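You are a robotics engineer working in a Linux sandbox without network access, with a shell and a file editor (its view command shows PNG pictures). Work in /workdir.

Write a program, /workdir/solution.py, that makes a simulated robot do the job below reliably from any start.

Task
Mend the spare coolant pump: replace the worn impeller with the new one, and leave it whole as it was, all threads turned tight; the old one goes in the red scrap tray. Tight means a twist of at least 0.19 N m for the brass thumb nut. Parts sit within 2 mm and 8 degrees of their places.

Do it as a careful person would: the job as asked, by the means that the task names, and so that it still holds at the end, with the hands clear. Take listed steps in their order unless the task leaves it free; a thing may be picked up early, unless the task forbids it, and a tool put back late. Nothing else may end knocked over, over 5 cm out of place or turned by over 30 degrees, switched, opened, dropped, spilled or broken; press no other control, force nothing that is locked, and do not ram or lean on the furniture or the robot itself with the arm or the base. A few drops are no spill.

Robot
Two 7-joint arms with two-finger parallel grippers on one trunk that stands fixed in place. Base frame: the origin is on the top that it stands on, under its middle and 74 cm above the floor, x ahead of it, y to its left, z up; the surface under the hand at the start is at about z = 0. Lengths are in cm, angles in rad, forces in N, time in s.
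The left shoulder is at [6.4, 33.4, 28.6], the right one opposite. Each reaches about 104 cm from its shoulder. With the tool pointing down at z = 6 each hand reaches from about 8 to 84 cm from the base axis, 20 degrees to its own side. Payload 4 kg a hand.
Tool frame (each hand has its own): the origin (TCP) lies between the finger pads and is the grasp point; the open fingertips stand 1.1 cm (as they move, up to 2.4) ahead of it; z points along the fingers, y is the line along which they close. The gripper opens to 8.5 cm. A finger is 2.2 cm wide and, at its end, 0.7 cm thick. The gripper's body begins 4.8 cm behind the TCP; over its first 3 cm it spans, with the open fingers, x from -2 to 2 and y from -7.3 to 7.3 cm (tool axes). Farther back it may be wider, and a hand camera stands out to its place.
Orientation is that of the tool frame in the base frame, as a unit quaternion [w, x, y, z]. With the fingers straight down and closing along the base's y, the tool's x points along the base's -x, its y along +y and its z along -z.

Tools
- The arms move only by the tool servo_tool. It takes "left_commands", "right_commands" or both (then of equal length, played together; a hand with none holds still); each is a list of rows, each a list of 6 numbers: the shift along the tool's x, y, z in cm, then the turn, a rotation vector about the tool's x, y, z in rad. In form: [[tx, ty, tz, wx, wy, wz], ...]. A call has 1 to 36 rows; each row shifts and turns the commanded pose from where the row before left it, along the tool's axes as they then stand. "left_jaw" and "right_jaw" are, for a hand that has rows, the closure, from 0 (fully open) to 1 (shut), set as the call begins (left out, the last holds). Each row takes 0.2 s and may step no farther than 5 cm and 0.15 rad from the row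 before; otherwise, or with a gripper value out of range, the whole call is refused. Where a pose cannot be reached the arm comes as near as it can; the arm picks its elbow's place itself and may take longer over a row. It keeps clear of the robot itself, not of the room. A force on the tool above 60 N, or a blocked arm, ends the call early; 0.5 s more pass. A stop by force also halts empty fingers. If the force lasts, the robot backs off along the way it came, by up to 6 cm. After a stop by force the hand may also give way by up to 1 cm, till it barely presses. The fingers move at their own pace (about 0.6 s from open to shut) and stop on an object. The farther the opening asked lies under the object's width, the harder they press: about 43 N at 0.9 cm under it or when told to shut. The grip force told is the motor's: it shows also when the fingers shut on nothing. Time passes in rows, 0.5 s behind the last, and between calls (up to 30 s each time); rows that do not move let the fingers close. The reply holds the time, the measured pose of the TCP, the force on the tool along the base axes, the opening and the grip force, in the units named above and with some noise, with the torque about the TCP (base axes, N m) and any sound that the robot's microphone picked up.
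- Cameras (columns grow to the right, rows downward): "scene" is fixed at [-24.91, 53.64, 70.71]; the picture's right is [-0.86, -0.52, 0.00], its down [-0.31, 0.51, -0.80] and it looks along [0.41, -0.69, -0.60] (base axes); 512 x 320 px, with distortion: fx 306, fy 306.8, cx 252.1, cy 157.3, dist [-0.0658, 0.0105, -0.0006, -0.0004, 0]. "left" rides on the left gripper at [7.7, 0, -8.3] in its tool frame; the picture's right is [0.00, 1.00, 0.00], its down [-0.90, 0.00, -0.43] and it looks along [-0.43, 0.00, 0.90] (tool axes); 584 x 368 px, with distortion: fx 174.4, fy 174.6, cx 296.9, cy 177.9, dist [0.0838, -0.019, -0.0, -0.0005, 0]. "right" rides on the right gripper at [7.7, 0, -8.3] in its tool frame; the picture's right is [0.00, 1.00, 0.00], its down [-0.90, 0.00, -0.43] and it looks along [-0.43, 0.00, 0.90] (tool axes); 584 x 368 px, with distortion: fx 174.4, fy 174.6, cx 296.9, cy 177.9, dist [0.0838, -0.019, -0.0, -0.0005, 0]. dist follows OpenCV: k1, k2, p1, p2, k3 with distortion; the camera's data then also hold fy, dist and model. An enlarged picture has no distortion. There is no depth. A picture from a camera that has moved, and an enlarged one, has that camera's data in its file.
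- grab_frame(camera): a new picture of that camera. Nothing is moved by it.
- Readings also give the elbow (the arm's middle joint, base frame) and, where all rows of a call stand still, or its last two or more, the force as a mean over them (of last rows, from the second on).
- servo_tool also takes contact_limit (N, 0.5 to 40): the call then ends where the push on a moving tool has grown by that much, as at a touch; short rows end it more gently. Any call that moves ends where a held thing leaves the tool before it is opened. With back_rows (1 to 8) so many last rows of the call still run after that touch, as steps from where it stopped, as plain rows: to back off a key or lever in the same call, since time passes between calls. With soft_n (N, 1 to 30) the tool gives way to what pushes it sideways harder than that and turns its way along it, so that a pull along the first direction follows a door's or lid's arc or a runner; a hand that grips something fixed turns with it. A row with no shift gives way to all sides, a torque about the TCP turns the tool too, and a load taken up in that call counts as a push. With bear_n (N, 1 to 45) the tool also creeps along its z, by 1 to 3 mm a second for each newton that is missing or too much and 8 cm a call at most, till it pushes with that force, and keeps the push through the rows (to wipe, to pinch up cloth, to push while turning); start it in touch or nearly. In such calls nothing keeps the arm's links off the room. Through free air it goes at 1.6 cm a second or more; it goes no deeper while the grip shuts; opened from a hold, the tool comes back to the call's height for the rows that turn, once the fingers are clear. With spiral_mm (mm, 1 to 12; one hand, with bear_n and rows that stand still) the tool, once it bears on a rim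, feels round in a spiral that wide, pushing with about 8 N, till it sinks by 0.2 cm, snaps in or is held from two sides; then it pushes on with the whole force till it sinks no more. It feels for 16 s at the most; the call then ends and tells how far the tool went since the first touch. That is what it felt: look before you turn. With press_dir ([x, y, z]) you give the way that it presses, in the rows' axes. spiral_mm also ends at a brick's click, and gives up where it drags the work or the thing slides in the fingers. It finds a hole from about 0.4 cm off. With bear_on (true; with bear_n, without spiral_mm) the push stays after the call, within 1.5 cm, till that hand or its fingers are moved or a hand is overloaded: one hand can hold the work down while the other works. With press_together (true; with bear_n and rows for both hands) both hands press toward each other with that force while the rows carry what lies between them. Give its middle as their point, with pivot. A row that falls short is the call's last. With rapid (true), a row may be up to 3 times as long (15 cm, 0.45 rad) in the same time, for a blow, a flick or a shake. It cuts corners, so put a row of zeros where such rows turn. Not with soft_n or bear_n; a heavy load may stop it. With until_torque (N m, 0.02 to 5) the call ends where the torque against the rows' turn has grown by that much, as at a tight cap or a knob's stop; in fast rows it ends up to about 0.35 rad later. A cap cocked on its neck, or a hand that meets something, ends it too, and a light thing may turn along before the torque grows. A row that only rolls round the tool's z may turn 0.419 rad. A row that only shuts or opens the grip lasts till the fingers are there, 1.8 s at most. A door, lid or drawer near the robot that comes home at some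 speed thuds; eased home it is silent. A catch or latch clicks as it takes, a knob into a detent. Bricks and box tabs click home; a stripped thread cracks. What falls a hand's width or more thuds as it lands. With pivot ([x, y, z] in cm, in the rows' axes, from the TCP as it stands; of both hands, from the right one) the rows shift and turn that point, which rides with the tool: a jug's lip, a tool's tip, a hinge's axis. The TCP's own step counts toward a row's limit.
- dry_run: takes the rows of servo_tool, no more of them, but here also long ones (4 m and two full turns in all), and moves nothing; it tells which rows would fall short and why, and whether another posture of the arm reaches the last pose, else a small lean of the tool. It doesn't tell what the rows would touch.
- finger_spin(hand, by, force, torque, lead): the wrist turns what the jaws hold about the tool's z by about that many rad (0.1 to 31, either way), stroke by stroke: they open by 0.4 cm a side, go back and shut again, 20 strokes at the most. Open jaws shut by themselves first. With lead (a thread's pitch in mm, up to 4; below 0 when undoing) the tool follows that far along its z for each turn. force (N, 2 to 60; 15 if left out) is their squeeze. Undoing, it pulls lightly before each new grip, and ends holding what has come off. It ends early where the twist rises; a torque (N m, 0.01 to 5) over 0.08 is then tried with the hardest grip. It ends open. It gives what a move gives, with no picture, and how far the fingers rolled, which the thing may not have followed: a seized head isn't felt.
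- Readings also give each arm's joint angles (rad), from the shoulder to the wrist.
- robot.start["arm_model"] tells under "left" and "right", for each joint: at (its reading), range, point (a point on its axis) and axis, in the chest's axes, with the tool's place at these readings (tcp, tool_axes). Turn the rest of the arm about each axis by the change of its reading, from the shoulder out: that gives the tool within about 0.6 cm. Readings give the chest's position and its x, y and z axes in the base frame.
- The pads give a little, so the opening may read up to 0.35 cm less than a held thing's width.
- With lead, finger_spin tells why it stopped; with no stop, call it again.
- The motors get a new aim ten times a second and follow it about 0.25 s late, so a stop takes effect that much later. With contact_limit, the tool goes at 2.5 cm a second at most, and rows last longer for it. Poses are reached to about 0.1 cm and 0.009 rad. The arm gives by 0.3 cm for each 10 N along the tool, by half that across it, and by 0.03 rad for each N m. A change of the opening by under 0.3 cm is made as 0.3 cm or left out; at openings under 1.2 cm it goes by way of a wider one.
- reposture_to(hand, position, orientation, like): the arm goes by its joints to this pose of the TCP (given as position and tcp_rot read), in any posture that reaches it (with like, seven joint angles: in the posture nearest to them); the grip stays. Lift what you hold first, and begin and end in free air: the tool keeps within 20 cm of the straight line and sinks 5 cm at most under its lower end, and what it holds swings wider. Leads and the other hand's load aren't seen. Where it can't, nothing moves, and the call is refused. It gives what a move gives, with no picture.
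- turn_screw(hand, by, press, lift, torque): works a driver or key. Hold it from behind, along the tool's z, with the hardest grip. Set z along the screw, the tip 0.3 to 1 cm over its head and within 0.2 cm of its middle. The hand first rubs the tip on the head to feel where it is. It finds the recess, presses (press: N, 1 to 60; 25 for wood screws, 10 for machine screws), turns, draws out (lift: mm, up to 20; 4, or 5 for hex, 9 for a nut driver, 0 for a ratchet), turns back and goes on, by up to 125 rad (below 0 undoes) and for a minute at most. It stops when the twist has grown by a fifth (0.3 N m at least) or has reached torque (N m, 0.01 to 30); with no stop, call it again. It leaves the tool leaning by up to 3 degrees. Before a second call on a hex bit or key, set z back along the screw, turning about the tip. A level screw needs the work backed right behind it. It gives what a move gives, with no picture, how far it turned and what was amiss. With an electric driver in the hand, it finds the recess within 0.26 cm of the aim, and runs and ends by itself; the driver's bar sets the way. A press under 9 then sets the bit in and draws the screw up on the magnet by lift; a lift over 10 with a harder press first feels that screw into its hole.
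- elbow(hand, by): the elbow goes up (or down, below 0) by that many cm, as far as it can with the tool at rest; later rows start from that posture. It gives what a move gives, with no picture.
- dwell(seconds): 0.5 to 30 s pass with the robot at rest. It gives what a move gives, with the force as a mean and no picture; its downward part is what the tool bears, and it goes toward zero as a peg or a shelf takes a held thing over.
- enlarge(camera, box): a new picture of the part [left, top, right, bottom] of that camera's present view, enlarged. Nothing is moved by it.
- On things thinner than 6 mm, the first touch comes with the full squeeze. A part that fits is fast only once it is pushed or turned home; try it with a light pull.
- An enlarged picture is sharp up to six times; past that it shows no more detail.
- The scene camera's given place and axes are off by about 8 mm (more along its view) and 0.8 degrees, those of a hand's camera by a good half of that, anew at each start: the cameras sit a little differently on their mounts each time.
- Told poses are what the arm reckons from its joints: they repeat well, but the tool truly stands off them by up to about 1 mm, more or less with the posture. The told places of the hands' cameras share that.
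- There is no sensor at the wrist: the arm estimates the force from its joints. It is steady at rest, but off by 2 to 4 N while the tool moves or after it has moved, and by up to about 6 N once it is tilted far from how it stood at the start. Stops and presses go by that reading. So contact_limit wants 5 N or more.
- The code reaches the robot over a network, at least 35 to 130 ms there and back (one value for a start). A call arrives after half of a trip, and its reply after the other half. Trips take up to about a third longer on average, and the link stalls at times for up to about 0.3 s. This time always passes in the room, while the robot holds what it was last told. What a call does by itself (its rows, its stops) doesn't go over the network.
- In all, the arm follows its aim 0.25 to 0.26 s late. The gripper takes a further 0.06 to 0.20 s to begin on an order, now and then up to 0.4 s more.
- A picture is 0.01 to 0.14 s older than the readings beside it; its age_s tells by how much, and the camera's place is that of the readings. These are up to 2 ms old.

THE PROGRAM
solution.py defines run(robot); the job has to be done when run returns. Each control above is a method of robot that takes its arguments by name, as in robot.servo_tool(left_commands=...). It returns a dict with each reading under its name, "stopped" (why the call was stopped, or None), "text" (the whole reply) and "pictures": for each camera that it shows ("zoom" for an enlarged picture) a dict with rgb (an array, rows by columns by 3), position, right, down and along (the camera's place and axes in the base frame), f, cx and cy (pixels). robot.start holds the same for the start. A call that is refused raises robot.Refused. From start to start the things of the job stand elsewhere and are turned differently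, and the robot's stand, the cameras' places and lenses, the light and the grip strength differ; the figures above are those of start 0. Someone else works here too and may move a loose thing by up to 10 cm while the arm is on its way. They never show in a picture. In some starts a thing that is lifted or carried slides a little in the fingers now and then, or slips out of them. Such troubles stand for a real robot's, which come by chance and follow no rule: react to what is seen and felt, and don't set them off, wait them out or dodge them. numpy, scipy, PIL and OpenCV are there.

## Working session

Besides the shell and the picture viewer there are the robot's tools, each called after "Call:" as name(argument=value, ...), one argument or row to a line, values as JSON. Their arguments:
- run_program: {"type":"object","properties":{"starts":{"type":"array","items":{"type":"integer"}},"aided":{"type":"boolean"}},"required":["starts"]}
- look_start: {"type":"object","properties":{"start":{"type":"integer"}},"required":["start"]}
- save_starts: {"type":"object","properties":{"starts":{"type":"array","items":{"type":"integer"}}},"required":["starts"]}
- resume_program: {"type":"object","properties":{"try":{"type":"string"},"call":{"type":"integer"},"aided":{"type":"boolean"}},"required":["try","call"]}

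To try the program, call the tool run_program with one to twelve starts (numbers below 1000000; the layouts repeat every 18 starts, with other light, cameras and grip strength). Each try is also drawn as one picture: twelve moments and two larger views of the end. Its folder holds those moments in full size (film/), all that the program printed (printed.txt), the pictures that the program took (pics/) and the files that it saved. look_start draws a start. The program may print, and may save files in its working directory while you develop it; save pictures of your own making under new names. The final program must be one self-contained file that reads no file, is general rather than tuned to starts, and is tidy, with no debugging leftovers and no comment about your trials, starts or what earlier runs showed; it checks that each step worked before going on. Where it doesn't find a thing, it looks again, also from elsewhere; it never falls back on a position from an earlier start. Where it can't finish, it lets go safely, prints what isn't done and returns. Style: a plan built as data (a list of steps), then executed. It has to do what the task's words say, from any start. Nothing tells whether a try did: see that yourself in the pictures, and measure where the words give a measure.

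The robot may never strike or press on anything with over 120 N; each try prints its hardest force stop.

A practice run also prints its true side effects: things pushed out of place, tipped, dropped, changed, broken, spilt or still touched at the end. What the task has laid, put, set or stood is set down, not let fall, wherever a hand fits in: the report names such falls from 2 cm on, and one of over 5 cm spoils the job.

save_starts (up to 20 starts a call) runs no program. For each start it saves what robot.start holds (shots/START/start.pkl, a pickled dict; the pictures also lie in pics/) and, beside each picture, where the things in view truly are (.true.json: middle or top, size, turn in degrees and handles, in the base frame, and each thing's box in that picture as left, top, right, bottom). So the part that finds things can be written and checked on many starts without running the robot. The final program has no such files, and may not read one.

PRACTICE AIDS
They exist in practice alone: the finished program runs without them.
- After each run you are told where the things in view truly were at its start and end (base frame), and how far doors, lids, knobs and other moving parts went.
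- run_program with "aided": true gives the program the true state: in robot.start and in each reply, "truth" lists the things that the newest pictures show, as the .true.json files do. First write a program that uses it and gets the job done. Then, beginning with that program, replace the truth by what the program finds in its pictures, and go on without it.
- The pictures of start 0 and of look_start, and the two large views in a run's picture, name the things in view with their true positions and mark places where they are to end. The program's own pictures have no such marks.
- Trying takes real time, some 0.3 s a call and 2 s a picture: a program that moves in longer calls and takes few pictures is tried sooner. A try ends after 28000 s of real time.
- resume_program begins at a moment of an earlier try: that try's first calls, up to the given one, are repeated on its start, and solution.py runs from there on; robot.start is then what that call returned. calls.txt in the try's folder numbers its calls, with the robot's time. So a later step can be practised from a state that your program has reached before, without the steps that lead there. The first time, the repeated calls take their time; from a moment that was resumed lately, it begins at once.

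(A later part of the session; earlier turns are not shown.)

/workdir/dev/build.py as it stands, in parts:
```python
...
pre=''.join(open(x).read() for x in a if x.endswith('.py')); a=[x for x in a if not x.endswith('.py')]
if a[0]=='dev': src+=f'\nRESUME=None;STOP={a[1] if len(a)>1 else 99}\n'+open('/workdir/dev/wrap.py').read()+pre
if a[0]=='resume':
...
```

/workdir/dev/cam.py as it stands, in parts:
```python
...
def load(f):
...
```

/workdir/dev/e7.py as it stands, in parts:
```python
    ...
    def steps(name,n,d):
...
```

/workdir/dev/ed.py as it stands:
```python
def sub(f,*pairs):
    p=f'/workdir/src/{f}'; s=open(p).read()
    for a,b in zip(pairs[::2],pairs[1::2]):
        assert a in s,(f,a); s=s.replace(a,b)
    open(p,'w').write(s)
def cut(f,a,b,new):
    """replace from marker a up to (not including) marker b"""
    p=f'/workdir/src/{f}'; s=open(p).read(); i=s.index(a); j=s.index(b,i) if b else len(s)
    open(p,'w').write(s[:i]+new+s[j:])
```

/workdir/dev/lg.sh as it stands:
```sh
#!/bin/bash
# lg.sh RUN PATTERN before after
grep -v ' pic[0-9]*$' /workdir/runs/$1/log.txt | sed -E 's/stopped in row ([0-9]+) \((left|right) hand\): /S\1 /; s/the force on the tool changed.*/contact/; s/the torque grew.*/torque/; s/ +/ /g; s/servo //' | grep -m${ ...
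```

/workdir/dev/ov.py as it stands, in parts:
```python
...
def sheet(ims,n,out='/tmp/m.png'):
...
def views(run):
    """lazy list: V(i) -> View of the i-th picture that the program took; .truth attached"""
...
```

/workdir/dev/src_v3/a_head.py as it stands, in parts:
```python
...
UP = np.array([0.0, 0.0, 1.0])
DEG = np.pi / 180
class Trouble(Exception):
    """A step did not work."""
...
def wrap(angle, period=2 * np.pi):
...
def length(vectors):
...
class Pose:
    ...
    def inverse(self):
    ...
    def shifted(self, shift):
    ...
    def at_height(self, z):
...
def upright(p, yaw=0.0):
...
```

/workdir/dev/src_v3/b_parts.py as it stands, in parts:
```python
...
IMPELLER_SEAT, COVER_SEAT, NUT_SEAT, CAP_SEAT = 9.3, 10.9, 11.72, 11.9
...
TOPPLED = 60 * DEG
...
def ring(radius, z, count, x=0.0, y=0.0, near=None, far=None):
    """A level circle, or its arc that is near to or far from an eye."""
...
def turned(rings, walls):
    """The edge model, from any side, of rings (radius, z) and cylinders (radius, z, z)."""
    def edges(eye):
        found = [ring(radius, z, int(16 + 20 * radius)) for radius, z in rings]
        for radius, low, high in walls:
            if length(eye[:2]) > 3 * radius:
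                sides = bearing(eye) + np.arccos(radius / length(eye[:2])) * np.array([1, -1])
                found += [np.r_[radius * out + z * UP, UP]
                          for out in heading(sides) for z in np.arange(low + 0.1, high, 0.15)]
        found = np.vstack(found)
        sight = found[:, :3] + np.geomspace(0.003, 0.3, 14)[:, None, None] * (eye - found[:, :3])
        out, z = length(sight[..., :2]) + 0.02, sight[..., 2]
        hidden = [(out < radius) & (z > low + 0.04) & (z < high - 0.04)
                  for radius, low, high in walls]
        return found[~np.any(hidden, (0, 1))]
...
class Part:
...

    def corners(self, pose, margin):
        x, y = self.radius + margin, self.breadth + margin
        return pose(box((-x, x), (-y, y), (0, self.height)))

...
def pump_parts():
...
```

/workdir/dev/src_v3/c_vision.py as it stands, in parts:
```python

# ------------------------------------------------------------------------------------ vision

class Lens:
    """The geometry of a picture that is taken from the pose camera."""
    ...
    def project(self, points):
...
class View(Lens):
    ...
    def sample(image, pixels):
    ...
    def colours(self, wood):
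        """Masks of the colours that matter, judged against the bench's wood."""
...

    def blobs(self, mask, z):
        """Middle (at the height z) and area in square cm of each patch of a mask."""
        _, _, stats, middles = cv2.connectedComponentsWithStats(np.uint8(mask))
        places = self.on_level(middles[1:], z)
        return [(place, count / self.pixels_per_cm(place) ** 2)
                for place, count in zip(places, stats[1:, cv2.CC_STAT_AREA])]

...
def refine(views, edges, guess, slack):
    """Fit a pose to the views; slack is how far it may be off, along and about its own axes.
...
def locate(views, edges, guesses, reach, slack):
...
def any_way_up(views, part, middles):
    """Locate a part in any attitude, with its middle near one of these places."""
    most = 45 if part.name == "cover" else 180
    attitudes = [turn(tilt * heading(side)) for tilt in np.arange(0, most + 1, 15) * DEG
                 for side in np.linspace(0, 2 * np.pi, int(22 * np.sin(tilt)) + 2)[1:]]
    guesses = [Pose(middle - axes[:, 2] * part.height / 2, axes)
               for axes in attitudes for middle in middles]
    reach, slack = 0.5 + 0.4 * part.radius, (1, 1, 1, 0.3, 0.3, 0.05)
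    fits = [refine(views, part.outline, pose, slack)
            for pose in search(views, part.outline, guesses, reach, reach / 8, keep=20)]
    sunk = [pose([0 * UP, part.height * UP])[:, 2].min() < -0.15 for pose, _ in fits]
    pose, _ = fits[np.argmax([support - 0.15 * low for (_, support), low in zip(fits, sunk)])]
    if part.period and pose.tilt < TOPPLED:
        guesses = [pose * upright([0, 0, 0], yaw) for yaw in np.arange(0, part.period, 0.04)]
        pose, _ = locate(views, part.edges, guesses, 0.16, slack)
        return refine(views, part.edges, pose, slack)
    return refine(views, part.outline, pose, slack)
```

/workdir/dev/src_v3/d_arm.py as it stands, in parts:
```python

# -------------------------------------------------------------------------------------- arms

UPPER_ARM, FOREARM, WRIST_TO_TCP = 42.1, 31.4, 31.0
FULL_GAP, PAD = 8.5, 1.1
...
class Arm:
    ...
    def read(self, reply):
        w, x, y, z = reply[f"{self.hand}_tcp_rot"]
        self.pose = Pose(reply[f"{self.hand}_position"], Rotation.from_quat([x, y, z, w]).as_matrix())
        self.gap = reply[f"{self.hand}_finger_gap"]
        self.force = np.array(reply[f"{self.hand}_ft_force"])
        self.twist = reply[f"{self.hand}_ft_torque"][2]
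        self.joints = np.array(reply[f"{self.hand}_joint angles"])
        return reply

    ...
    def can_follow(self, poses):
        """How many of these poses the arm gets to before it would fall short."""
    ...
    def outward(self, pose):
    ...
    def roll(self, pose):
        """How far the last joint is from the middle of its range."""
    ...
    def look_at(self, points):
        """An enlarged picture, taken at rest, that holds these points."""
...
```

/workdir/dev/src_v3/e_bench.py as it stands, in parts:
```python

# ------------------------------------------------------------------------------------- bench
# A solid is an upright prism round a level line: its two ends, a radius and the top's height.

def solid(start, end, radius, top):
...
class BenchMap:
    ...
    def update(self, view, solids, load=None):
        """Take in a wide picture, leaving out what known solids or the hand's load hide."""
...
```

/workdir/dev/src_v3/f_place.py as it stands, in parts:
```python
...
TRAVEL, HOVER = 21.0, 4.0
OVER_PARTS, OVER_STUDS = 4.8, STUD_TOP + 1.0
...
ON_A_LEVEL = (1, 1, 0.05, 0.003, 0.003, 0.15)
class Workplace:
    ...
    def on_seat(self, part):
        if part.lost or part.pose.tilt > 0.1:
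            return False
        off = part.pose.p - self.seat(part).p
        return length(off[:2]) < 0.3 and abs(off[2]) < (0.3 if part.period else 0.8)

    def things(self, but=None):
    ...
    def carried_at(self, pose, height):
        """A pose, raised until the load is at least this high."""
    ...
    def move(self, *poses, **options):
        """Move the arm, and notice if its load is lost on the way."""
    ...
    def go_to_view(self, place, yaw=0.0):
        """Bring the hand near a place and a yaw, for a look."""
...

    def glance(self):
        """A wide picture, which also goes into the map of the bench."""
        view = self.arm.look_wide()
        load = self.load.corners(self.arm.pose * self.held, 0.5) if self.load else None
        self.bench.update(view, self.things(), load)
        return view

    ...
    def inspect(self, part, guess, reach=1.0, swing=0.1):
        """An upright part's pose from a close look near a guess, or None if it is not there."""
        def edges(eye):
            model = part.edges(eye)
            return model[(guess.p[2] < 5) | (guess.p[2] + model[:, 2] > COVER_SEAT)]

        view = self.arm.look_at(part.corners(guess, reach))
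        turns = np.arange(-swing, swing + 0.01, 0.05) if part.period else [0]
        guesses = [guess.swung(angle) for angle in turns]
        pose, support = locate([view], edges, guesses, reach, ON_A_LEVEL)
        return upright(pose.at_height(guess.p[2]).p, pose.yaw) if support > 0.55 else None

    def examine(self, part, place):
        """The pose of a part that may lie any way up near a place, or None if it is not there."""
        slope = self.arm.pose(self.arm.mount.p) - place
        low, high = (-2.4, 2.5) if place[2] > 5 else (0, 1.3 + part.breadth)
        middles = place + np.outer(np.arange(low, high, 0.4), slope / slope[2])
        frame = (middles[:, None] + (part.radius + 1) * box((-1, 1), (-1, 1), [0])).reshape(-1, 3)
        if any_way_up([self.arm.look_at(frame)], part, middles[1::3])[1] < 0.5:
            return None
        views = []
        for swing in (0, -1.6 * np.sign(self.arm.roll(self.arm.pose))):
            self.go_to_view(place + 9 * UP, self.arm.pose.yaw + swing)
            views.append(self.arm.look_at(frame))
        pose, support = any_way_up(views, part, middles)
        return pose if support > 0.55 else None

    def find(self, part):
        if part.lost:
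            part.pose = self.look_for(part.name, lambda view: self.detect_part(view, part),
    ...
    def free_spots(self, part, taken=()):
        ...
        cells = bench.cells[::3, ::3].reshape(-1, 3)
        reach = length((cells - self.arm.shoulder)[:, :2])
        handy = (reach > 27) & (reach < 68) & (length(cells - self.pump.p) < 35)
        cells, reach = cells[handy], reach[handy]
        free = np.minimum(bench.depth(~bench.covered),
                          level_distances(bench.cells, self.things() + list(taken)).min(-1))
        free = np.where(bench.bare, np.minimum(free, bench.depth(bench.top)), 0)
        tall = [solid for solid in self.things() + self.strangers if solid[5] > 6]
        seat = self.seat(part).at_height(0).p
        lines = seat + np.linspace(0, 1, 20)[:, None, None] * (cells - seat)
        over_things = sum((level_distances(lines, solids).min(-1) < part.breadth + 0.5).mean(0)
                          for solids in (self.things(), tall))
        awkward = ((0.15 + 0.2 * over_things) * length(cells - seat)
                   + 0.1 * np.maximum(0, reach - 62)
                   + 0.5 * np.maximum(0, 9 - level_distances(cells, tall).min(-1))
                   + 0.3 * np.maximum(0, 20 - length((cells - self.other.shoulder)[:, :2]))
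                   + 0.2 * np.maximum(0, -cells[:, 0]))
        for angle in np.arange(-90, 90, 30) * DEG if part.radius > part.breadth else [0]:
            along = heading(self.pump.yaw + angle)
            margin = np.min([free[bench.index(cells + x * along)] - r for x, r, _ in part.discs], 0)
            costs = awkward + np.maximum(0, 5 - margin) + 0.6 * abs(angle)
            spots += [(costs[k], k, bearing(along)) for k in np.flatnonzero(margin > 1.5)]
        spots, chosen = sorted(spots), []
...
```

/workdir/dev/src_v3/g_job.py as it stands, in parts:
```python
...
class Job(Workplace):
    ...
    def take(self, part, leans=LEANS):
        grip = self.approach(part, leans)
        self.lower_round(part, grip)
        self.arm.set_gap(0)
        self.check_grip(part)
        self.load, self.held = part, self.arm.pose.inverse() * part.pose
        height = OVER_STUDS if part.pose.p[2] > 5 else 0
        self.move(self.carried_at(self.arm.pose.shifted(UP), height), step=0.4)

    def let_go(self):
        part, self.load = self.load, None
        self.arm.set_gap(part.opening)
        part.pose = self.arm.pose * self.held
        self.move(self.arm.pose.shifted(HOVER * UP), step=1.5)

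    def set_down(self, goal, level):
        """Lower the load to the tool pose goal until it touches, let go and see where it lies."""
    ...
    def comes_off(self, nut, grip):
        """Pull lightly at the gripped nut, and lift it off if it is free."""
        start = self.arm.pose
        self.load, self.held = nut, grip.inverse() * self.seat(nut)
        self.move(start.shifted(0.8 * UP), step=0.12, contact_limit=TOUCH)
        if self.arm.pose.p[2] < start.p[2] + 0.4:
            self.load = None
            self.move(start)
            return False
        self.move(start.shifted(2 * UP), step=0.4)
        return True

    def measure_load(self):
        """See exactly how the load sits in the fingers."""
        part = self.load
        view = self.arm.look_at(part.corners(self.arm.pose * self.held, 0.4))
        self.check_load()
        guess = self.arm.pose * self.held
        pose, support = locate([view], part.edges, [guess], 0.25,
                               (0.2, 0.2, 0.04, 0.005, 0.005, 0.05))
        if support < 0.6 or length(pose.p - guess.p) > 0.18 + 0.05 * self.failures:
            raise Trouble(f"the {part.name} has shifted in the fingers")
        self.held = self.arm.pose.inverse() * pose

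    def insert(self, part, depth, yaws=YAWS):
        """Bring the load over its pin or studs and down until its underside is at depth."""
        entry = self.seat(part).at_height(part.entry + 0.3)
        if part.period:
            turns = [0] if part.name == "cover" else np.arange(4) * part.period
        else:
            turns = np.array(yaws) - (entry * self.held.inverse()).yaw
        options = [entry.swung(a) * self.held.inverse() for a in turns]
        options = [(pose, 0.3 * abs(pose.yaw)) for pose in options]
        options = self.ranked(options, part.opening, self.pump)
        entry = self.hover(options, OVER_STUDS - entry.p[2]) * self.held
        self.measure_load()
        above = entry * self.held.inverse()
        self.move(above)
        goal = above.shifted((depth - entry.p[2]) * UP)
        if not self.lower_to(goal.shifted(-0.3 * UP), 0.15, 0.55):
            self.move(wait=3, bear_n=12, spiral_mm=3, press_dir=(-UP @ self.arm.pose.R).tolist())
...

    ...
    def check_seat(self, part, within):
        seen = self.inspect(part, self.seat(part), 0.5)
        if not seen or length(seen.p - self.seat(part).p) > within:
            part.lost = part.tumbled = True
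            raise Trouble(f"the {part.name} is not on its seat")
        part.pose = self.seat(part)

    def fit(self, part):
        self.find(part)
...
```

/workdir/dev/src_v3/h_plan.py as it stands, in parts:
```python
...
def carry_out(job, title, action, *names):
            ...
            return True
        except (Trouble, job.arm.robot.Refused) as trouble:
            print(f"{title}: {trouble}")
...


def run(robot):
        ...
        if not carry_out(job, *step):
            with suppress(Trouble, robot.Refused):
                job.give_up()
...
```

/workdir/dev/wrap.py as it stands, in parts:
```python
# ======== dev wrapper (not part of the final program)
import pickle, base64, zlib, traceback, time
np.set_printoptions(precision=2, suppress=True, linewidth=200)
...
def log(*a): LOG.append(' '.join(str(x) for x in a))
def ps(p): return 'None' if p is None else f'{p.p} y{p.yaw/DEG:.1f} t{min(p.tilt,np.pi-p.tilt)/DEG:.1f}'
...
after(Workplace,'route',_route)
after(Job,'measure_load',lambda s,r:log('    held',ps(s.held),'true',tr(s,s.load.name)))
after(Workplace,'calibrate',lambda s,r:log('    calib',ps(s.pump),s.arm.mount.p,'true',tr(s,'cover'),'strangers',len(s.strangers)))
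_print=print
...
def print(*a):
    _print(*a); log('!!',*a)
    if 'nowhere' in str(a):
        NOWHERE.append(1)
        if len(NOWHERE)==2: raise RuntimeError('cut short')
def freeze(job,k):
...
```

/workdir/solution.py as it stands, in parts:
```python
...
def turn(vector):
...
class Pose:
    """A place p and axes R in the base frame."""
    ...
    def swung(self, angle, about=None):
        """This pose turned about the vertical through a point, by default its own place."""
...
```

```bash
cd /workdir && W=170 dev/lg.sh 036_start38 'slipped' 4 24
```

```text
 #148 t351.6 r 12 [13.8 5.02 17.41] y0.0 t0.1 F [-0.7 0.5 -0.4] g 3.52 0 e68 
 #149 t354.0 r 9 [13.81 5.03 13.3 ] y-0.1 t0.1 F [-1.2 -0.3 0. ] g 3.52 0 e67 
 #150 t355.1 r 1 [13.8 5.02 13.32] y0.0 t0.1 F [-1.4 0.4 -0.1] g 2.19 40 e67 
 #151 t357.0 r 13 [13.79 5.08 15.98] y0.0 t0.0 F [-1.1 -0.3 -0.1] g 0.0 29 e68 ['S7 the held thing left the tool; the commanded pose is now the measured one']
!! put the worn impeller in the scrap tray: the worn impeller slipped out of the fingers
 #152 t358.0 r 1 [13.79 5.07 15.95] y0.0 t0.0 F [-1.2 -0.2 0.2] g 1.28 0 e68 
 #153 t360.6 r 10 [13.76 5.02 21.01] y0.0 t0.1 F [-0.5 1.1 -0.1] g 1.28 0 e69 
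 #155 t362.0 r 2 [13.87 5.07 27.04] y0.0 t0.1 F [-0.8 1.6 -2.5] g 1.28 0 e70 
 any 1 worn impeller [14.68 5.02 12.27] t177 sup 0.89
 #160 t367.7 r 2 [13.79 5.1 21.77] y-0.1 t0.1 F [-1.6 -0.2 0.6] g 1.28 0 e69 
 #164 t373.0 r 15 [13.82 5.01 21.83] y89.8 t0.2 F [-1. -0.3 -0.2] g 1.28 0 e69 
 locate impeller_edges [13.76 4.95 9.36] y0.3 t2.3 sup 0.57 d [-0.03 -0.04 -0.05]
 any 2 worn impeller [13.79 4.99 10.66] t2 sup 0.57
 examine worn impeller [13.8 5.02 12.8 ] -> [13.79 4.99 10.66] t2 b48 true [([13.8, 5.0, 10.6], 90.0, 0)]
 #168 t395.0 r 18 [13.82 4.96 17.36] y-14.9 t0.3 F [-1. -0.8 0.2] g 3.49 0 e68 
 #169 t397.5 r 9 [13.85 4.99 13.34] y-14.9 t0.3 F [-1.6 0.2 -0.5] g 3.49 0 e67 
 #170 t398.7 r 1 [13.84 5. 13.43] y-14.9 t0.3 F [-1.5 0.5 1.5] g 2.16 39 e67 
 #171 t402.0 r 13 [13.82 5.02 18.47] y-14.9 t0.3 F [-1. -1.2 -1. ] g 2.16 40 e68 
 carry worn impeller 25 (0,0,14) (-10,4,14) (-22,7,7) rows 13
 #173 t406.5 r 17 [ 6.8 -15.68 10.79] y60.1 t15.1 F [-2.2 0.3 -0.7] g 2.16 40 e69 
 locate tray_edges [ 6.75 -16.33 -0.04] y55.4 t0.0 sup 0.66 d [-1.49 -2.45 -0.04]
 carry worn impeller 1 (-22,8,7) (-22,7,6) rows 1
 #176 t408.3 r 1 [ 6.8 -15.72 9.8 ] y59.9 t15.1 F [-2. 0.3 -1.6] g 2.16 40 e69 
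 #177 t414.4 r 26 [ 6.85 -15.61 4.42] y60.1 t15.1 F [-2.5 0.4 -0.7] g 2.16 40 e65 ['S26 contact
 #178 t415.5 r 1 [ 6.89 -15.62 4.43] y60.1 t15.1 F [-2.2 0. 0.3] g 3.49 0 e65 
 #179 t416.7 r 3 [ 6.89 -15.68 8.43] y60.0 t15.0 F [-1.6 0.4 0.1] g 3.49 0 e68 
 locate edges [ 6.55 -16.14 0.4 ] y163.6 t0.0 sup 0.85 d [ 0.23 0.45 -0. ]
 inspect worn impeller [ 6.55 -16.14 0.4 ] y163.6 t0.0 true [([6.6, -16.1, 1.7], 163.0, 0)]
 #183 t422.1 r 14 [ 6.83 -15.77 27.03] y-0.3 t0.4 F [-3.3 -0.7 -0.1] g 3.49 0 e69 
```

```bash
cd /workdir && cat > /tmp/e.py <<'E'
exec(open('/workdir/dev/ed.py').read())
sub('c_vision.py','''    sunk = [pose([0 * UP, part.height * UP])[:, 2].min() < -0.15 for pose, _ in fits]
    pose, _ = fits[np.argmax([support - 0.15 * low for (_, support), low in zip(fits, sunk)])]
''','''    pose, _ = max(fits, key=merit)
''','''    most = 45 if part.name == "cover" else 180
''','''    def merit(fit):
        pose, support = fit
        sunk = pose([0 * UP, part.height * UP])[:, 2].min() < -0.15
        on_its_hub = part.period and pose.tilt > 2 * TOPPLED
        return support - 0.15 * sunk - 0.2 * on_its_hub

    most = 45 if part.name == "cover" else 180
''')
E
python3 /tmp/e.py; cat > /tmp/a.py <<'E'
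exec(open('/workdir/dev/ov.py').read())
for run,ids,name,P in (('036_start37',(33,34),'new impeller',[13.81,15.01]),('036_start37',(37,38),'new impeller',[13.81,15.01]),('036_start38',(23,24),'worn impeller',[13.8,5.02])):
    V=views(run); vs=[V(i) for i in ids]; part=pump_parts()[name]; place=np.r_[P,12.8]
    slope=V(ids[0]-1).camera.p-place; middles = place + np.outer(np.arange(-2.4,2.5, 0.4), slope / slope[2])
    p,s=any_way_up(vs,part,middles); print(p.p,p.tilt/DEG,s)
    seat=upright([*P,9.3],np.pi/2)
    for e in (part.edges,part.outline):
        print('  seat',[round(refine(w,e,seat,ON_A_LEVEL)[1],2) for w in (vs,vs[:1],vs[1:])])
E
python3 /tmp/a.py
```

```text
[13.75  14.99   9.351] 1.6006124099818675 0.5929219968645483
  seat [np.float64(0.53), np.float64(0.71), np.float64(0.58)]
  seat [np.float64(0.62), np.float64(0.82), np.float64(0.73)]
[13.719 15.052  9.336] 1.858402404918831 0.6111746641158246
  seat [np.float64(0.55), np.float64(0.61), np.float64(0.55)]
  seat [np.float64(0.64), np.float64(0.76), np.float64(0.69)]
[13.761  4.95   9.357] 2.305710951742057 0.5572198112498462
  seat [np.float64(0.48), np.float64(0.58), np.float64(0.45)]
  seat [np.float64(0.53), np.float64(0.58), np.float64(0.46)]
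```

```bash
cd /workdir && cat > /tmp/e.py <<'E'
exec(open('/workdir/dev/ed.py').read())
sub('b_parts.py','''    def corners(self, pose, margin):''','''    def edges_at(self, pose):
        """Its edge model near a pose, without what the pump's bore would hide there."""
        def edges(eye):
            model = self.edges(eye)
            return model[(abs(pose.p[2] - IMPELLER_SEAT) > 0.8) | (model[:, 2] > 0.1)]
        return edges

    def corners(self, pose, margin):''')
sub('c_vision.py','''        pose, _ = locate(views, part.edges, guesses, 0.16, slack)
        return refine(views, part.edges, pose, slack)
''','''        pose, _ = locate(views, part.edges_at(pose), guesses, 0.16, slack)
        return refine(views, part.edges_at(pose), pose, slack)
''','''    def blobs(self, mask, z):''','''    def share_of(self, mask, points):
        return self.sample(np.float32(mask), self.project(points)).mean()

    def blobs(self, mask, z):''')
sub('f_place.py','''        def edges(eye):
            model = part.edges(eye)
            return model[(guess.p[2] < 5) | (guess.p[2] + model[:, 2] > COVER_SEAT)]

''','','locate([view], edges, guesses, reach, ON_A_LEVEL)','locate([view], part.edges_at(guess), guesses, reach, ON_A_LEVEL)',
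'''        pose, support = any_way_up(views, part, middles)
        return pose if support > 0.55 else None
''','''        pose, support = any_way_up(views, part, middles)
        body = pose(ring(0.7 * part.breadth, 0.4, 24)[:, :3])
        tint = max(view.share_of(view.colours(self.bench.wood)[part.colour], body) for view in views)
        return pose if support > 0.52 and tint > 0.4 else None
''')
E
python3 /tmp/e.py; python3 /tmp/a.py | grep -v seat; cat dev/t_any.py; grep -h 'examine\|any ' runs/030*/log.txt | cut -c1-150 | head -20; ls -d runs/03[0-2]*
```

```text
[13.842 15.029  9.352] 1.0117123752644404 0.6628993408365282
[13.812 15.059  9.342] 0.4481626282198757 0.6362749003608874
[13.683  4.757  9.336] 6.826249551044966 0.626213521859377
exec(open('/workdir/dev/ov.py').read())
import time
TN={'near nut':'brass thumb nut','far nut':'brass thumb nut','cover':'pump cover','cap':'white shaft cap'}
P=pump_parts(); rng=np.random.default_rng(1)
def test(run,ids,name,near=None,size=(300,220)):
    V=views(run); vs=[V(i) for i in ids]; part=P[name]
    Ts=[t for v in vs for t in v.truth if t['name']==TN.get(name,name)]
    T=min(Ts,key=lambda t:length(vs[0].project(np.array(t['centre']))-vs[0].size/2)); c=np.array(T['centre'])
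    place=c+rng.normal(0,.2,3)*[1,1,0]; sl=vs[0].camera.p-place; sl/=sl[2]
    place=place+sl*((PIN_TOP if c[2]>5 else part.height/3)-place[2])
    heights = np.arange(-1.6, 2.5, 0.4) if place[2] > 5 else np.arange(0, 1.3 + part.radius, 0.4)
    m=place+np.outer(heights,sl); t=time.time()
    pose,s=any_way_up(vs,part,m if len(vs)>1 else m[1::3])
    print(run,ids,name,'err',np.round(pose([0,0,part.height/2])-c,2),'tilt %.0f/%d sup %.2f  %.1fs'%(pose.tilt/DEG,T['tilt'],s,time.time()-t))
    e=part.edges if part.period and pose.tilt<TOPPLED else part.outline
    return [overlay(v,e,pose,size,f'{i} {s:.2f}') for i,v in zip(ids,vs)]
    examine far nut [37.82  2.9   0.5 ] -> [38.04  2.98  1.62] t168 b-155 true [([0.0, -21.0, 0.8], 22.0, 0), ([37.9, 2.8, 1.3], 150.0, 90)]
    examine far nut [33.58 -3.04  0.5 ] -> [33.56 -3.01  0.38] t15 b-69 true [([0.0, -21.0, 0.8], 22.0, 0), ([33.6, -3.2, 0.8], -87.0, 180)]
    examine far nut [35.92  4.66  0.5 ] -> [35.97  4.5   0.47] t2 b133 true [([0.0, -21.0, 0.8], 22.0, 0), ([35.9, 4.5, 0.8], -146.0, 180)]
    examine cap [39.7  12.12  0.47] -> [39.83 12.02  0.72] t180 b-85 true [([39.8, 12.1, 0.7], -155.0, 180)]
    examine cap [39.63 12.07  0.47] -> [39.79 12.05  0.71] t180 b167 true [([39.8, 12.1, 0.7], -155.0, 180)]
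    examine cap [33.81 -3.35  0.47] -> [33.99 -3.35  0.8 ] t85 b61 true [([34.0, -3.4, 0.8], 148.0, 86)]
    examine cap [43.49  1.6   0.47] -> [43.6   1.51  0.77] t1 b109 true [([43.6, 1.5, 0.7], 36.0, 0)]
    examine new impeller [33.27 -3.03  0.87] -> [33.58 -2.86  2.46] t104 b69 true [([33.6, -2.9, 2.5], -14.0, 101)]
    examine new impeller [ 22.57 -26.87   0.87] -> [ 22.31 -26.95   1.34] t1 b-81 true [([22.3, -26.9, 1.3], -138.0, 0)]
runs/030_start4
runs/031_start1
runs/031_start10
runs/031_start12
runs/031_start14
runs/031_start15
runs/031_start16
runs/031_start17
runs/031_start3
runs/031_start5
runs/031_start6
runs/031_start8
runs/031_start9
runs/032_start1
runs/032_start10
runs/032_start12
runs/032_start14
runs/032_start15
runs/032_start16
runs/032_start17
runs/032_start3
runs/032_start5
runs/032_start6
runs/032_start8
runs/032_start9
```

```bash
cd /workdir && cat > /tmp/e.py <<'E'
exec(open('/workdir/dev/ed.py').read())
sub('c_vision.py','''        pose, _ = locate(views, part.edges_at(pose), guesses, 0.16, slack)
        return refine(views, part.edges_at(pose), pose, slack)
''','''        pose, _ = locate(views, part.edges, guesses, 0.16, slack)
        return refine(views, part.edges_at(pose), pose, (1, 1, 1, 0.01, 0.01, 0.05))
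''')
sub('f_place.py','''        if part.lost or part.pose.tilt > 0.1:
            return False
        off = part.pose.p - self.seat(part).p
''','''        if part.lost or part.pose.tilt > 0.12:
            return False
        off = part.pose(part.height * UP) - self.seat(part)(part.height * UP)
''')
sub('g_job.py','''        height = OVER_STUDS if part.pose.p[2] > 5 else 0
        self.move(self.carried_at(self.arm.pose.shifted(UP), height), step=0.4)
''','''        height = OVER_STUDS if part.pose.p[2] > 5 else 0
        self.move(self.carried_at(self.arm.pose.shifted(UP), height), step=0.4)
        if height:
            self.clear_studs()

    def clear_studs(self):
        """A load that has shifted may hang low, so it is lifted higher before it goes aside."""
        if not self.measure_load():
            self.move(self.arm.pose.shifted((self.load.height - self.load.hold) * UP), step=0.3)
''','''        self.move(start.shifted(2 * UP), step=0.4)
        return True
''','''        self.move(start.shifted(2 * UP), step=0.4)
        self.clear_studs()
        return True
''','''        """See exactly how the load sits in the fingers."""''','''        """See exactly how the load sits in the fingers; returns whether it is as it was gripped."""''',
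'''            raise Trouble(f"the {part.name} has shifted in the fingers")
        self.held = self.arm.pose.inverse() * pose
''','''            return False
        self.held = self.arm.pose.inverse() * pose
        return True
''','''        self.measure_load()
        above =''','''        if not self.measure_load():
            raise Trouble(f"the {part.name} has shifted in the fingers")
        above =''','''        seen = self.inspect(part, self.seat(part), 0.5)
        if not seen or length(seen.p - self.seat(part).p) > within:
''','''        seat = self.seat(part)
        seen = self.inspect(part, seat, 0.5, 0)
        if not seen:
            self.go_round(seat.at_height(TRAVEL).p)
            seen = self.inspect(part, seat, 0.5, 0)
        if not seen or length(seen.p - seat.p) > within:
''','''        part.pose = self.seat(part)

    def fit''','''        part.pose = seat

    def fit''')
sub('f_place.py','''        views = []
        for swing in (0, -1.6 * np.sign(self.arm.roll(self.arm.pose))):
            self.go_to_view(place + 9 * UP, self.arm.pose.yaw + swing)
            views.append(self.arm.look_at(frame))
''','''        self.go_to_view(place + 9 * UP, self.arm.pose.yaw)
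        views = [self.arm.look_at(frame)]
        self.go_round(place + 9 * UP)
        views.append(self.arm.look_at(frame))
''','''    def glance(self):''','''    def go_round(self, place):
        """Bring the hand near a place, for a look from another side."""
        self.go_to_view(place, self.arm.pose.yaw - np.copysign(1.6, self.arm.roll(self.arm.pose)))

    def glance(self):''')
E
python3 /tmp/e.py; python3 /tmp/a.py | grep -v seat; grep -h -B1 ' held ' runs/036*/log.txt | grep locate | awk '{for(i=1;i<=NF;i++) if($i=="sup") print $2,$(i+1)}' | sort | awk '{a[$1]=a[$1]" "$2} END{for(k in a) print k,a[k]}'; grep -B4 -A12 'has shifted' runs/036*/log.txt | grep -v 'pic[0-9]*$' | sed -E 's/ +/ /g; s/runs.036_start//; s/log.txt//; s/the force on.*//' | cut -c1-150 | head -40
```

```text
[13.747 14.989  9.338] 1.566269874820458 0.6260906882259185
[13.723 15.049  9.337] 1.760628409470318 0.6289947072248877
[13.755  4.943  9.349] 2.4372690054964132 0.5750477463258743
cover_edges  0.87 0.89 0.90 0.91 0.93 0.93 0.94 0.96 0.96 0.96 0.97 0.97 0.98
nut_edges  0.86 0.90 0.90 0.90 0.90 0.91 0.91 0.91 0.91 0.92 0.92 0.93 0.93 0.93 0.94 0.94 0.94 0.94 0.94 0.95 0.96 0.96 0.97 0.97
impeller_edges  0.80 0.83 0.83 0.83 0.85 0.86 0.86 0.88 0.88 0.89 0.94 0.95
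cap_edges  0.87 0.93 0.94 0.96 0.96 0.96 0.96 0.97 0.98 0.98 0.98 0.98
25/- carry new impeller 26 (-15,-8,1) (-15,-8,5) (-10,-5,14) (0,0,14) rows 8
25/- #179 t399.4 servo r 13 [ 8.62 9.9 18.52] y36.1 t0.3 F [ 0.3 0.7 -1.4] g 2.16 43 e67 
25/- locate impeller_edges [ 8.91 10.08 14.46] y91.6 t0.2 sup 0.56 d [0.19 0.16 0.05]
25/:!! fit the new impeller: the new impeller has shifted in the fingers
25/- #182 t403.4 servo r 11 [ 8.6 9.9 23.68] y36.0 t0.3 F [-1.1 -0.1 -1. ] g 2.16 43 e68 
25/- carry new impeller 27 (-0,0,20) (-8,-7,20) (-13,-12,5) rows 10
25/- #184 t408.1 servo r 14 [21.03 -2.98 8.99] y6.1 t0.4 F [-0.2 0.8 -1.1] g 2.16 43 e67 
25/- #186 t413.3 servo r 26 [20.93 -2.99 4.7 ] y6.2 t0.5 F [-1.4 -0.4 0.8] g 2.16 43 e65 ['stopped in row 23 (right hand): 
25/- #187 t414.3 servo r 1 [21. -2.97 4.68] y6.2 t0.5 F [-1.2 0.8 -0.3] g 3.47 0 e65 
25/- #188 t415.4 servo r 3 [21.01 -2.93 8.72] y6.2 t0.5 F [-0.5 0.4 -0.5] g 3.47 0 e67 
25/- locate edges [21.02 -2.96 -0. ] y63.2 t0.0 sup 0.85 d [-0.03 0.02 -0. ]
25/- inspect new impeller [21.02 -2.96 0. ] y63.2 t0.0 true [([21.1, -3.0, 1.3], -27.0, 0)]
25/- #192 t417.8 servo r 1 [21.04 -2.95 8.07] y0.0 t0.4 F [-1.6 0.1 0.2] g 3.47 0 e66 
--
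49/- carry cover 26 (-12,-10,1) (-12,-10,5) (-9,-8,14) (0,0,14) rows 7
49/- #224 t444.4 servo r 13 [13.65 15. 17.94] y-0.1 t0.2 F [-1.2 -2.7 -2.1] g 3.76 46 e65 
49/- locate cover_edges [13.95 14.96 14.31] y89.8 t0.2 sup 0.65 d [ 0.22 -0.03 -0.09]
49/:!! put on the cover: the cover has shifted in the fingers
49/- #227 t448.4 servo r 11 [13.64 14.94 22.96] y-0.1 t0.3 F [-0.6 -0.9 -3. ] g 3.76 46 e66 
49/- carry cover 27 (-0,0,19) (-10,-8,19) (-12,-10,5) rows 9
49/- #229 t452.4 servo r 14 [23.93 2.95 8.35] y-0.1 t0.3 F [-1.5 -0.9 -0.8] g 3.76 46 e65 
49/- #231 t457.6 servo r 26 [23.95 2.97 3.95] y-0.1 t0.1 F [-2.1 -2.1 -0.9] g 3.76 46 e62 ['stopped in row 23 (right hand): 
49/- #232 t458.7 servo r 1 [23.95 2.99 3.95] y-0.1 t0.1 F [-2.1 -1.6 0.6] g 5.16 0 e62 
49/- #233 t459.9 servo r 3 [23.99 2.98 7.96] y-0.1 t0.2 F [-1.8 -0.7 -1.5] g 5.16 0 e65 
49/- locate edges [24. 2.99 0.01] y90.1 t0.0 sup 1.00 d [ 0.01 -0.02 0.01]
49/- inspect cover [24. 2.99 0. ] y90.1 t0.0 true [([24.0, 3.0, 1.8], 90.0, 0)]
49/- #237 t464.7 servo r 13 [23.94 2.97 7.5 ] y30.1 t0.2 F [-1.6 -1.8 1.6] g 5.16 0 e64 
```

```bash
cd /workdir && cat > /tmp/a2.py <<'E'
exec(open('/workdir/dev/ov.py').read())
ims=[]
def cov(v):
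    T=[t for t in v.truth if t['name']=='pump cover'][0]; c=np.array(T['centre'])
    g=upright(c-[0,0,1.8],T['yaw']*DEG)
    return locate([v],cover_edges,[g],0.6,(1,1,1,.2,.2,.1))
for run,ids in (('036_start33',(25,26,30,31)),('036_start27',(27,28)),('036_start21',(5,6,7)),('036_start47',(5,6,7))):
    V=views(run)
    for i in ids:
        v=V(i); p,s=cov(v)
        G=np.stack(np.meshgrid(np.arange(-7.5,7.5,.05),np.arange(-4.5,4.5,.05),[0.8]),-1)[:,:,0]
        im=v.sample(v.rgb,v.project(p(G))).copy(); cv2.putText(im,f'{run[9:]} {i} {s:.2f}',(3,14),0,.45,(0,255,255),1)
        for x in range(-7,8): cv2.circle(im,(150+20*x,175),2,(255,0,0),-1)
        ims.append(im)
sheet(ims,4)
E
python3 /tmp/a2.py
```

```text
(no output)
```

View /tmp/m.png

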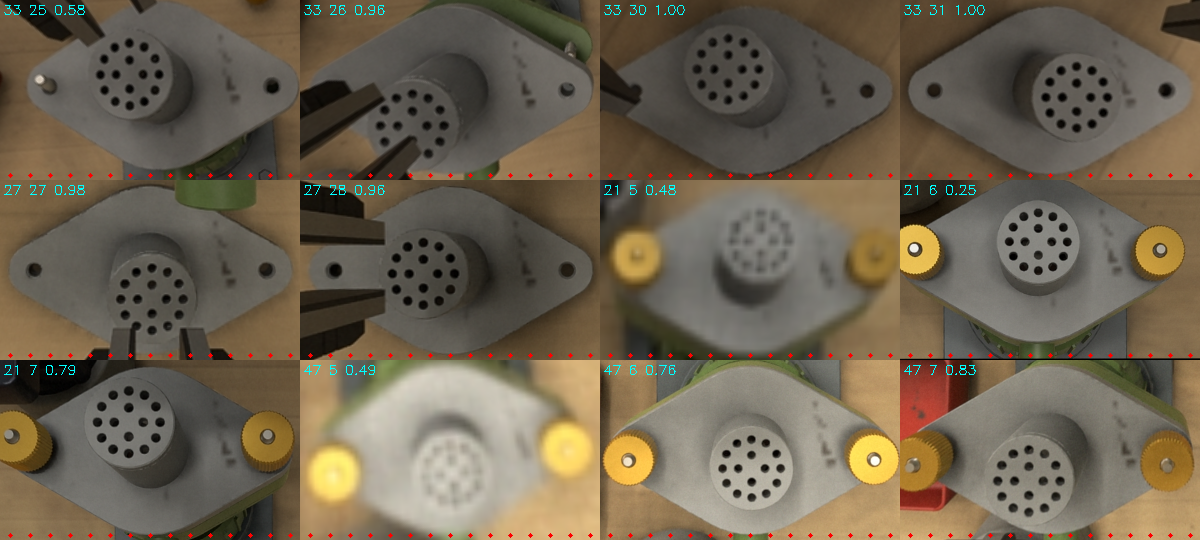

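```bash
cd /workdir && cat > /tmp/e.py <<'E'
exec(open('/workdir/dev/ed.py').read())
sub('c_vision.py','''        guesses = [pose * upright([0, 0, 0], yaw) for yaw in np.arange(0, part.period, 0.04)]
''','''        yaws = part.pose.yaw - pose.yaw + np.arange(-part.period / 2, part.period / 2, 0.04)
        guesses = [pose * upright([0, 0, 0], yaw) for yaw in yaws]
''')
sub('h_plan.py','except (Trouble, job.arm.robot.Refused) as trouble:','except Exception as trouble:','with suppress(Trouble, robot.Refused):','with suppress(Exception):')
p='/workdir/dev/wrap.py'; s=open(p).read()
s=s.replace('''    _print(*a); log('!!',*a)
''','''    _print(*a); log('!!',*a)
    e=sys.exc_info()[1]
    if e is not None and not isinstance(e,Trouble): _print(traceback.format_exc()[-600:]); log(traceback.format_exc())
''').replace('import pickle,','import sys, pickle,').replace("lambda s,r:log('    held',ps(s.held),","lambda s,r:log('    held',r,ps(s.held),")
open(p,'w').write(s)
E
python3 /tmp/e.py; cat > dev/lint.py <<'E'
import ast,re,glob,collections
for f in sorted(glob.glob('/workdir/src/*.py')):
    for i,l in enumerate(open(f).read().split('\n')):
        if len(l)>100 or l!=l.rstrip(): print(f.split('/')[-1],i+1,len(l),l.strip())
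src=''.join(open(f).read() for f in sorted(glob.glob('/workdir/src/*.py')))
t=ast.parse(src); use=collections.Counter(); defs=set()
for n in ast.walk(t):
    if isinstance(n,ast.Name): (defs.add(n.id) if isinstance(n.ctx,ast.Store) else use.update([n.id]))
    elif isinstance(n,ast.Attribute): (defs.add(n.attr) if isinstance(n.ctx,ast.Store) else use.update([n.attr]))
    elif isinstance(n,(ast.FunctionDef,ast.ClassDef)): defs.add(n.name)
    elif isinstance(n,ast.alias): defs.add(n.asname or n.name)
print('unused',[d for d in defs if not use[d] and not d.startswith('_')])
for n in ast.walk(t):
    if isinstance(n,ast.FunctionDef):
        st={x.id for x in ast.walk(n) if isinstance(x,ast.Name) and isinstance(x.ctx,ast.Store)}|{a.arg for a in n.args.args}
        ld={x.id for x in ast.walk(n) if isinstance(x,ast.Name) and isinstance(x.ctx,ast.Load)}
        u=st-ld-{'_'}
        if u: print(n.name,u)
import builtins
args={a.arg for n in ast.walk(t) if isinstance(n,ast.arguments) for a in n.args+n.kwonlyargs+[x for x in (n.vararg,n.kwarg) if x]}
print('undefined',{n.id for n in ast.walk(t) if isinstance(n,ast.Name)}-defs-args-set(dir(builtins)))
E
python3 dev/lint.py
```

```text
d_arm.py 64 102 self.pose = Pose(reply[f"{self.hand}_position"], Rotation.from_quat([x, y, z, w]).as_matrix())
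d_arm.py 116 101 swing = self.roll(end) - self.roll(start) + wrap(self.outward(end) - self.outward(start))
d_arm.py 152 101 """Raise the hand, with the shoulder's narrow side to a point and the arm leaning from it."""
e_bench.py 58 103 self.cells = np.stack(np.meshgrid(np.arange(-30, 60, self.CELL), np.arange(-75, 75, self.CELL),
e_bench.py 71 103 return cv2.distanceTransform(np.pad(np.uint8(mask), 1), cv2.DIST_L2, 5)[1:-1, 1:-1] * self.CELL
f_place.py 270 101 tint = max(view.share_of(view.colours(self.bench.wood)[part.colour], body) for view in views)
g_job.py 31 101 """Turn the idle arm's shoulder out of the way of work near it; returns whether it had to."""
g_job.py 226 101 count = min(self.arm.can_follow([self.arm.pose.swung(a, self.seat(nut).p).shifted(z * UP)
g_job.py 404 101 """Turn until the pads slip round the nut; it is tight if it stops each other try at once."""
unused ['force']
strainer_edges {'eye'}
pump_outline {'eye'}
tray_edges {'eye'}
undefined {'trouble'}
```

```bash
cd /workdir && cat > /tmp/e.py <<'E'
exec(open('/workdir/dev/ed.py').read())
sub('d_arm.py','''        self.pose = Pose(reply[f"{self.hand}_position"], Rotation.from_quat([x, y, z, w]).as_matrix())
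''','''        axes = Rotation.from_quat([x, y, z, w]).as_matrix()
        self.pose = Pose(reply[f"{self.hand}_position"], axes)
''','''        self.force = np.array(reply[f"{self.hand}_ft_force"])
        self.twist = reply[f"{self.hand}_ft_torque"][2]
''','','''            swing = self.roll(end) - self.roll(start) + wrap(self.outward(end) - self.outward(start))
''','''            swing = (self.roll(end) - self.roll(start)
                     + wrap(self.outward(end) - self.outward(start)))
''','''"""Raise the hand, with the shoulder's narrow side to a point and the arm leaning from it."""''','''"""Raise the hand, turn the shoulder's narrow side to a point and lean away from it."""''',
'''
# -------------------------------------------------------------------------------------- arms''','''

# -------------------------------------------------------------------------------------- arms''')
sub('e_bench.py','''        self.cells = np.stack(np.meshgrid(np.arange(-30, 60, self.CELL), np.arange(-75, 75, self.CELL),
                                          0.0, indexing="ij"), -1)[:, :, 0]
''','''        xs, ys = np.arange(-30, 60, self.CELL), np.arange(-75, 75, self.CELL)
        self.cells = np.stack(np.meshgrid(xs, ys, 0.0, indexing="ij"), -1)[:, :, 0]
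''','''        return cv2.distanceTransform(np.pad(np.uint8(mask), 1), cv2.DIST_L2, 5)[1:-1, 1:-1] * self.CELL
''','''        steps = cv2.distanceTransform(np.pad(np.uint8(mask), 1), cv2.DIST_L2, 5)
        return steps[1:-1, 1:-1] * self.CELL
''','''
# ------------------------------------------------------------------------------------- bench''','''

# ------------------------------------------------------------------------------------- bench''')
sub('c_vision.py','''    def share_of(self, mask, points):
        return self.sample(np.float32(mask), self.project(points)).mean()
''','''    def share_of(self, colour, wood, points):
        """The share of these points that show a colour."""
        return self.sample(np.float32(self.colours(wood)[colour]), self.project(points)).mean()
''','''
# ------------------------------------------------------------------------------------ vision''','''

# ------------------------------------------------------------------------------------ vision''')
sub('f_place.py','view.share_of(view.colours(self.bench.wood)[part.colour], body)','view.share_of(part.colour, self.bench.wood, body)')
sub('g_job.py','''"""Turn the idle arm's shoulder out of the way of work near it; returns whether it had to."""''','''"""Turn the idle arm out of the way of work near it; returns whether it had to turn."""''',
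'''            count = min(self.arm.can_follow([self.arm.pose.swung(a, self.seat(nut).p).shifted(z * UP)
                                             for a in way]) for z in (0, 7))
''','''            poses = [self.arm.pose.swung(angle, self.seat(nut).p) for angle in way]
            count = min(self.arm.can_follow([pose.shifted(z * UP) for pose in poses])
                        for z in (0, 7))
''','''"""Turn until the pads slip round the nut; it is tight if it stops each other try at once."""''','''"""Turn until the pads slip round the nut; it is tight if three other tries stop at once."""''')
E
python3 /tmp/e.py; python3 dev/lint.py; python3 dev/build.py final; grep -n -B3 '^# -----' solution.py | cut -c1-60 | head -50; python3 dev/build.py dev; for s in 100 101 102 103 104 105 106 107 108 109 110 111; do echo -n "$s:$((s%18)) "; done
```

```text
unused []
strainer_edges {'eye'}
pump_outline {'eye'}
tray_edges {'eye'}
undefined {'trouble'}
27-    """The arm has no clear way to a place."""
28-
29-
30:# -------------------------------------------------------
--
98-    return turn(yaw * UP) @ turn([0, lean, 0]) @ np.diag(
99-
100-
101:# ------------------------------------------------------
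--
294-    return {part.name: part for part in parts}
295-
296-
297:# ------------------------------------------------------
--
516-    return refine(views, part.outline, pose, slack)
517-
518-
519:# ------------------------------------------------------
--
697-        return View(picture, self.pose, self.mount, self
698-
699-
700:# ------------------------------------------------------
--
800-                for cell, deep in zip(cells[found], insi
801-
802-
803:# ------------------------------------------------------
--
1141-        return chosen
1142-
1143-
1144:# -----------------------------------------------------
--
1572-        self.stand_back()
1573-
1574-
1575:# -----------------------------------------------------
100:10 101:11 102:12 103:13 104:14 105:15 106:16 107:17 108:0 109:1 110:2 111:3 
```

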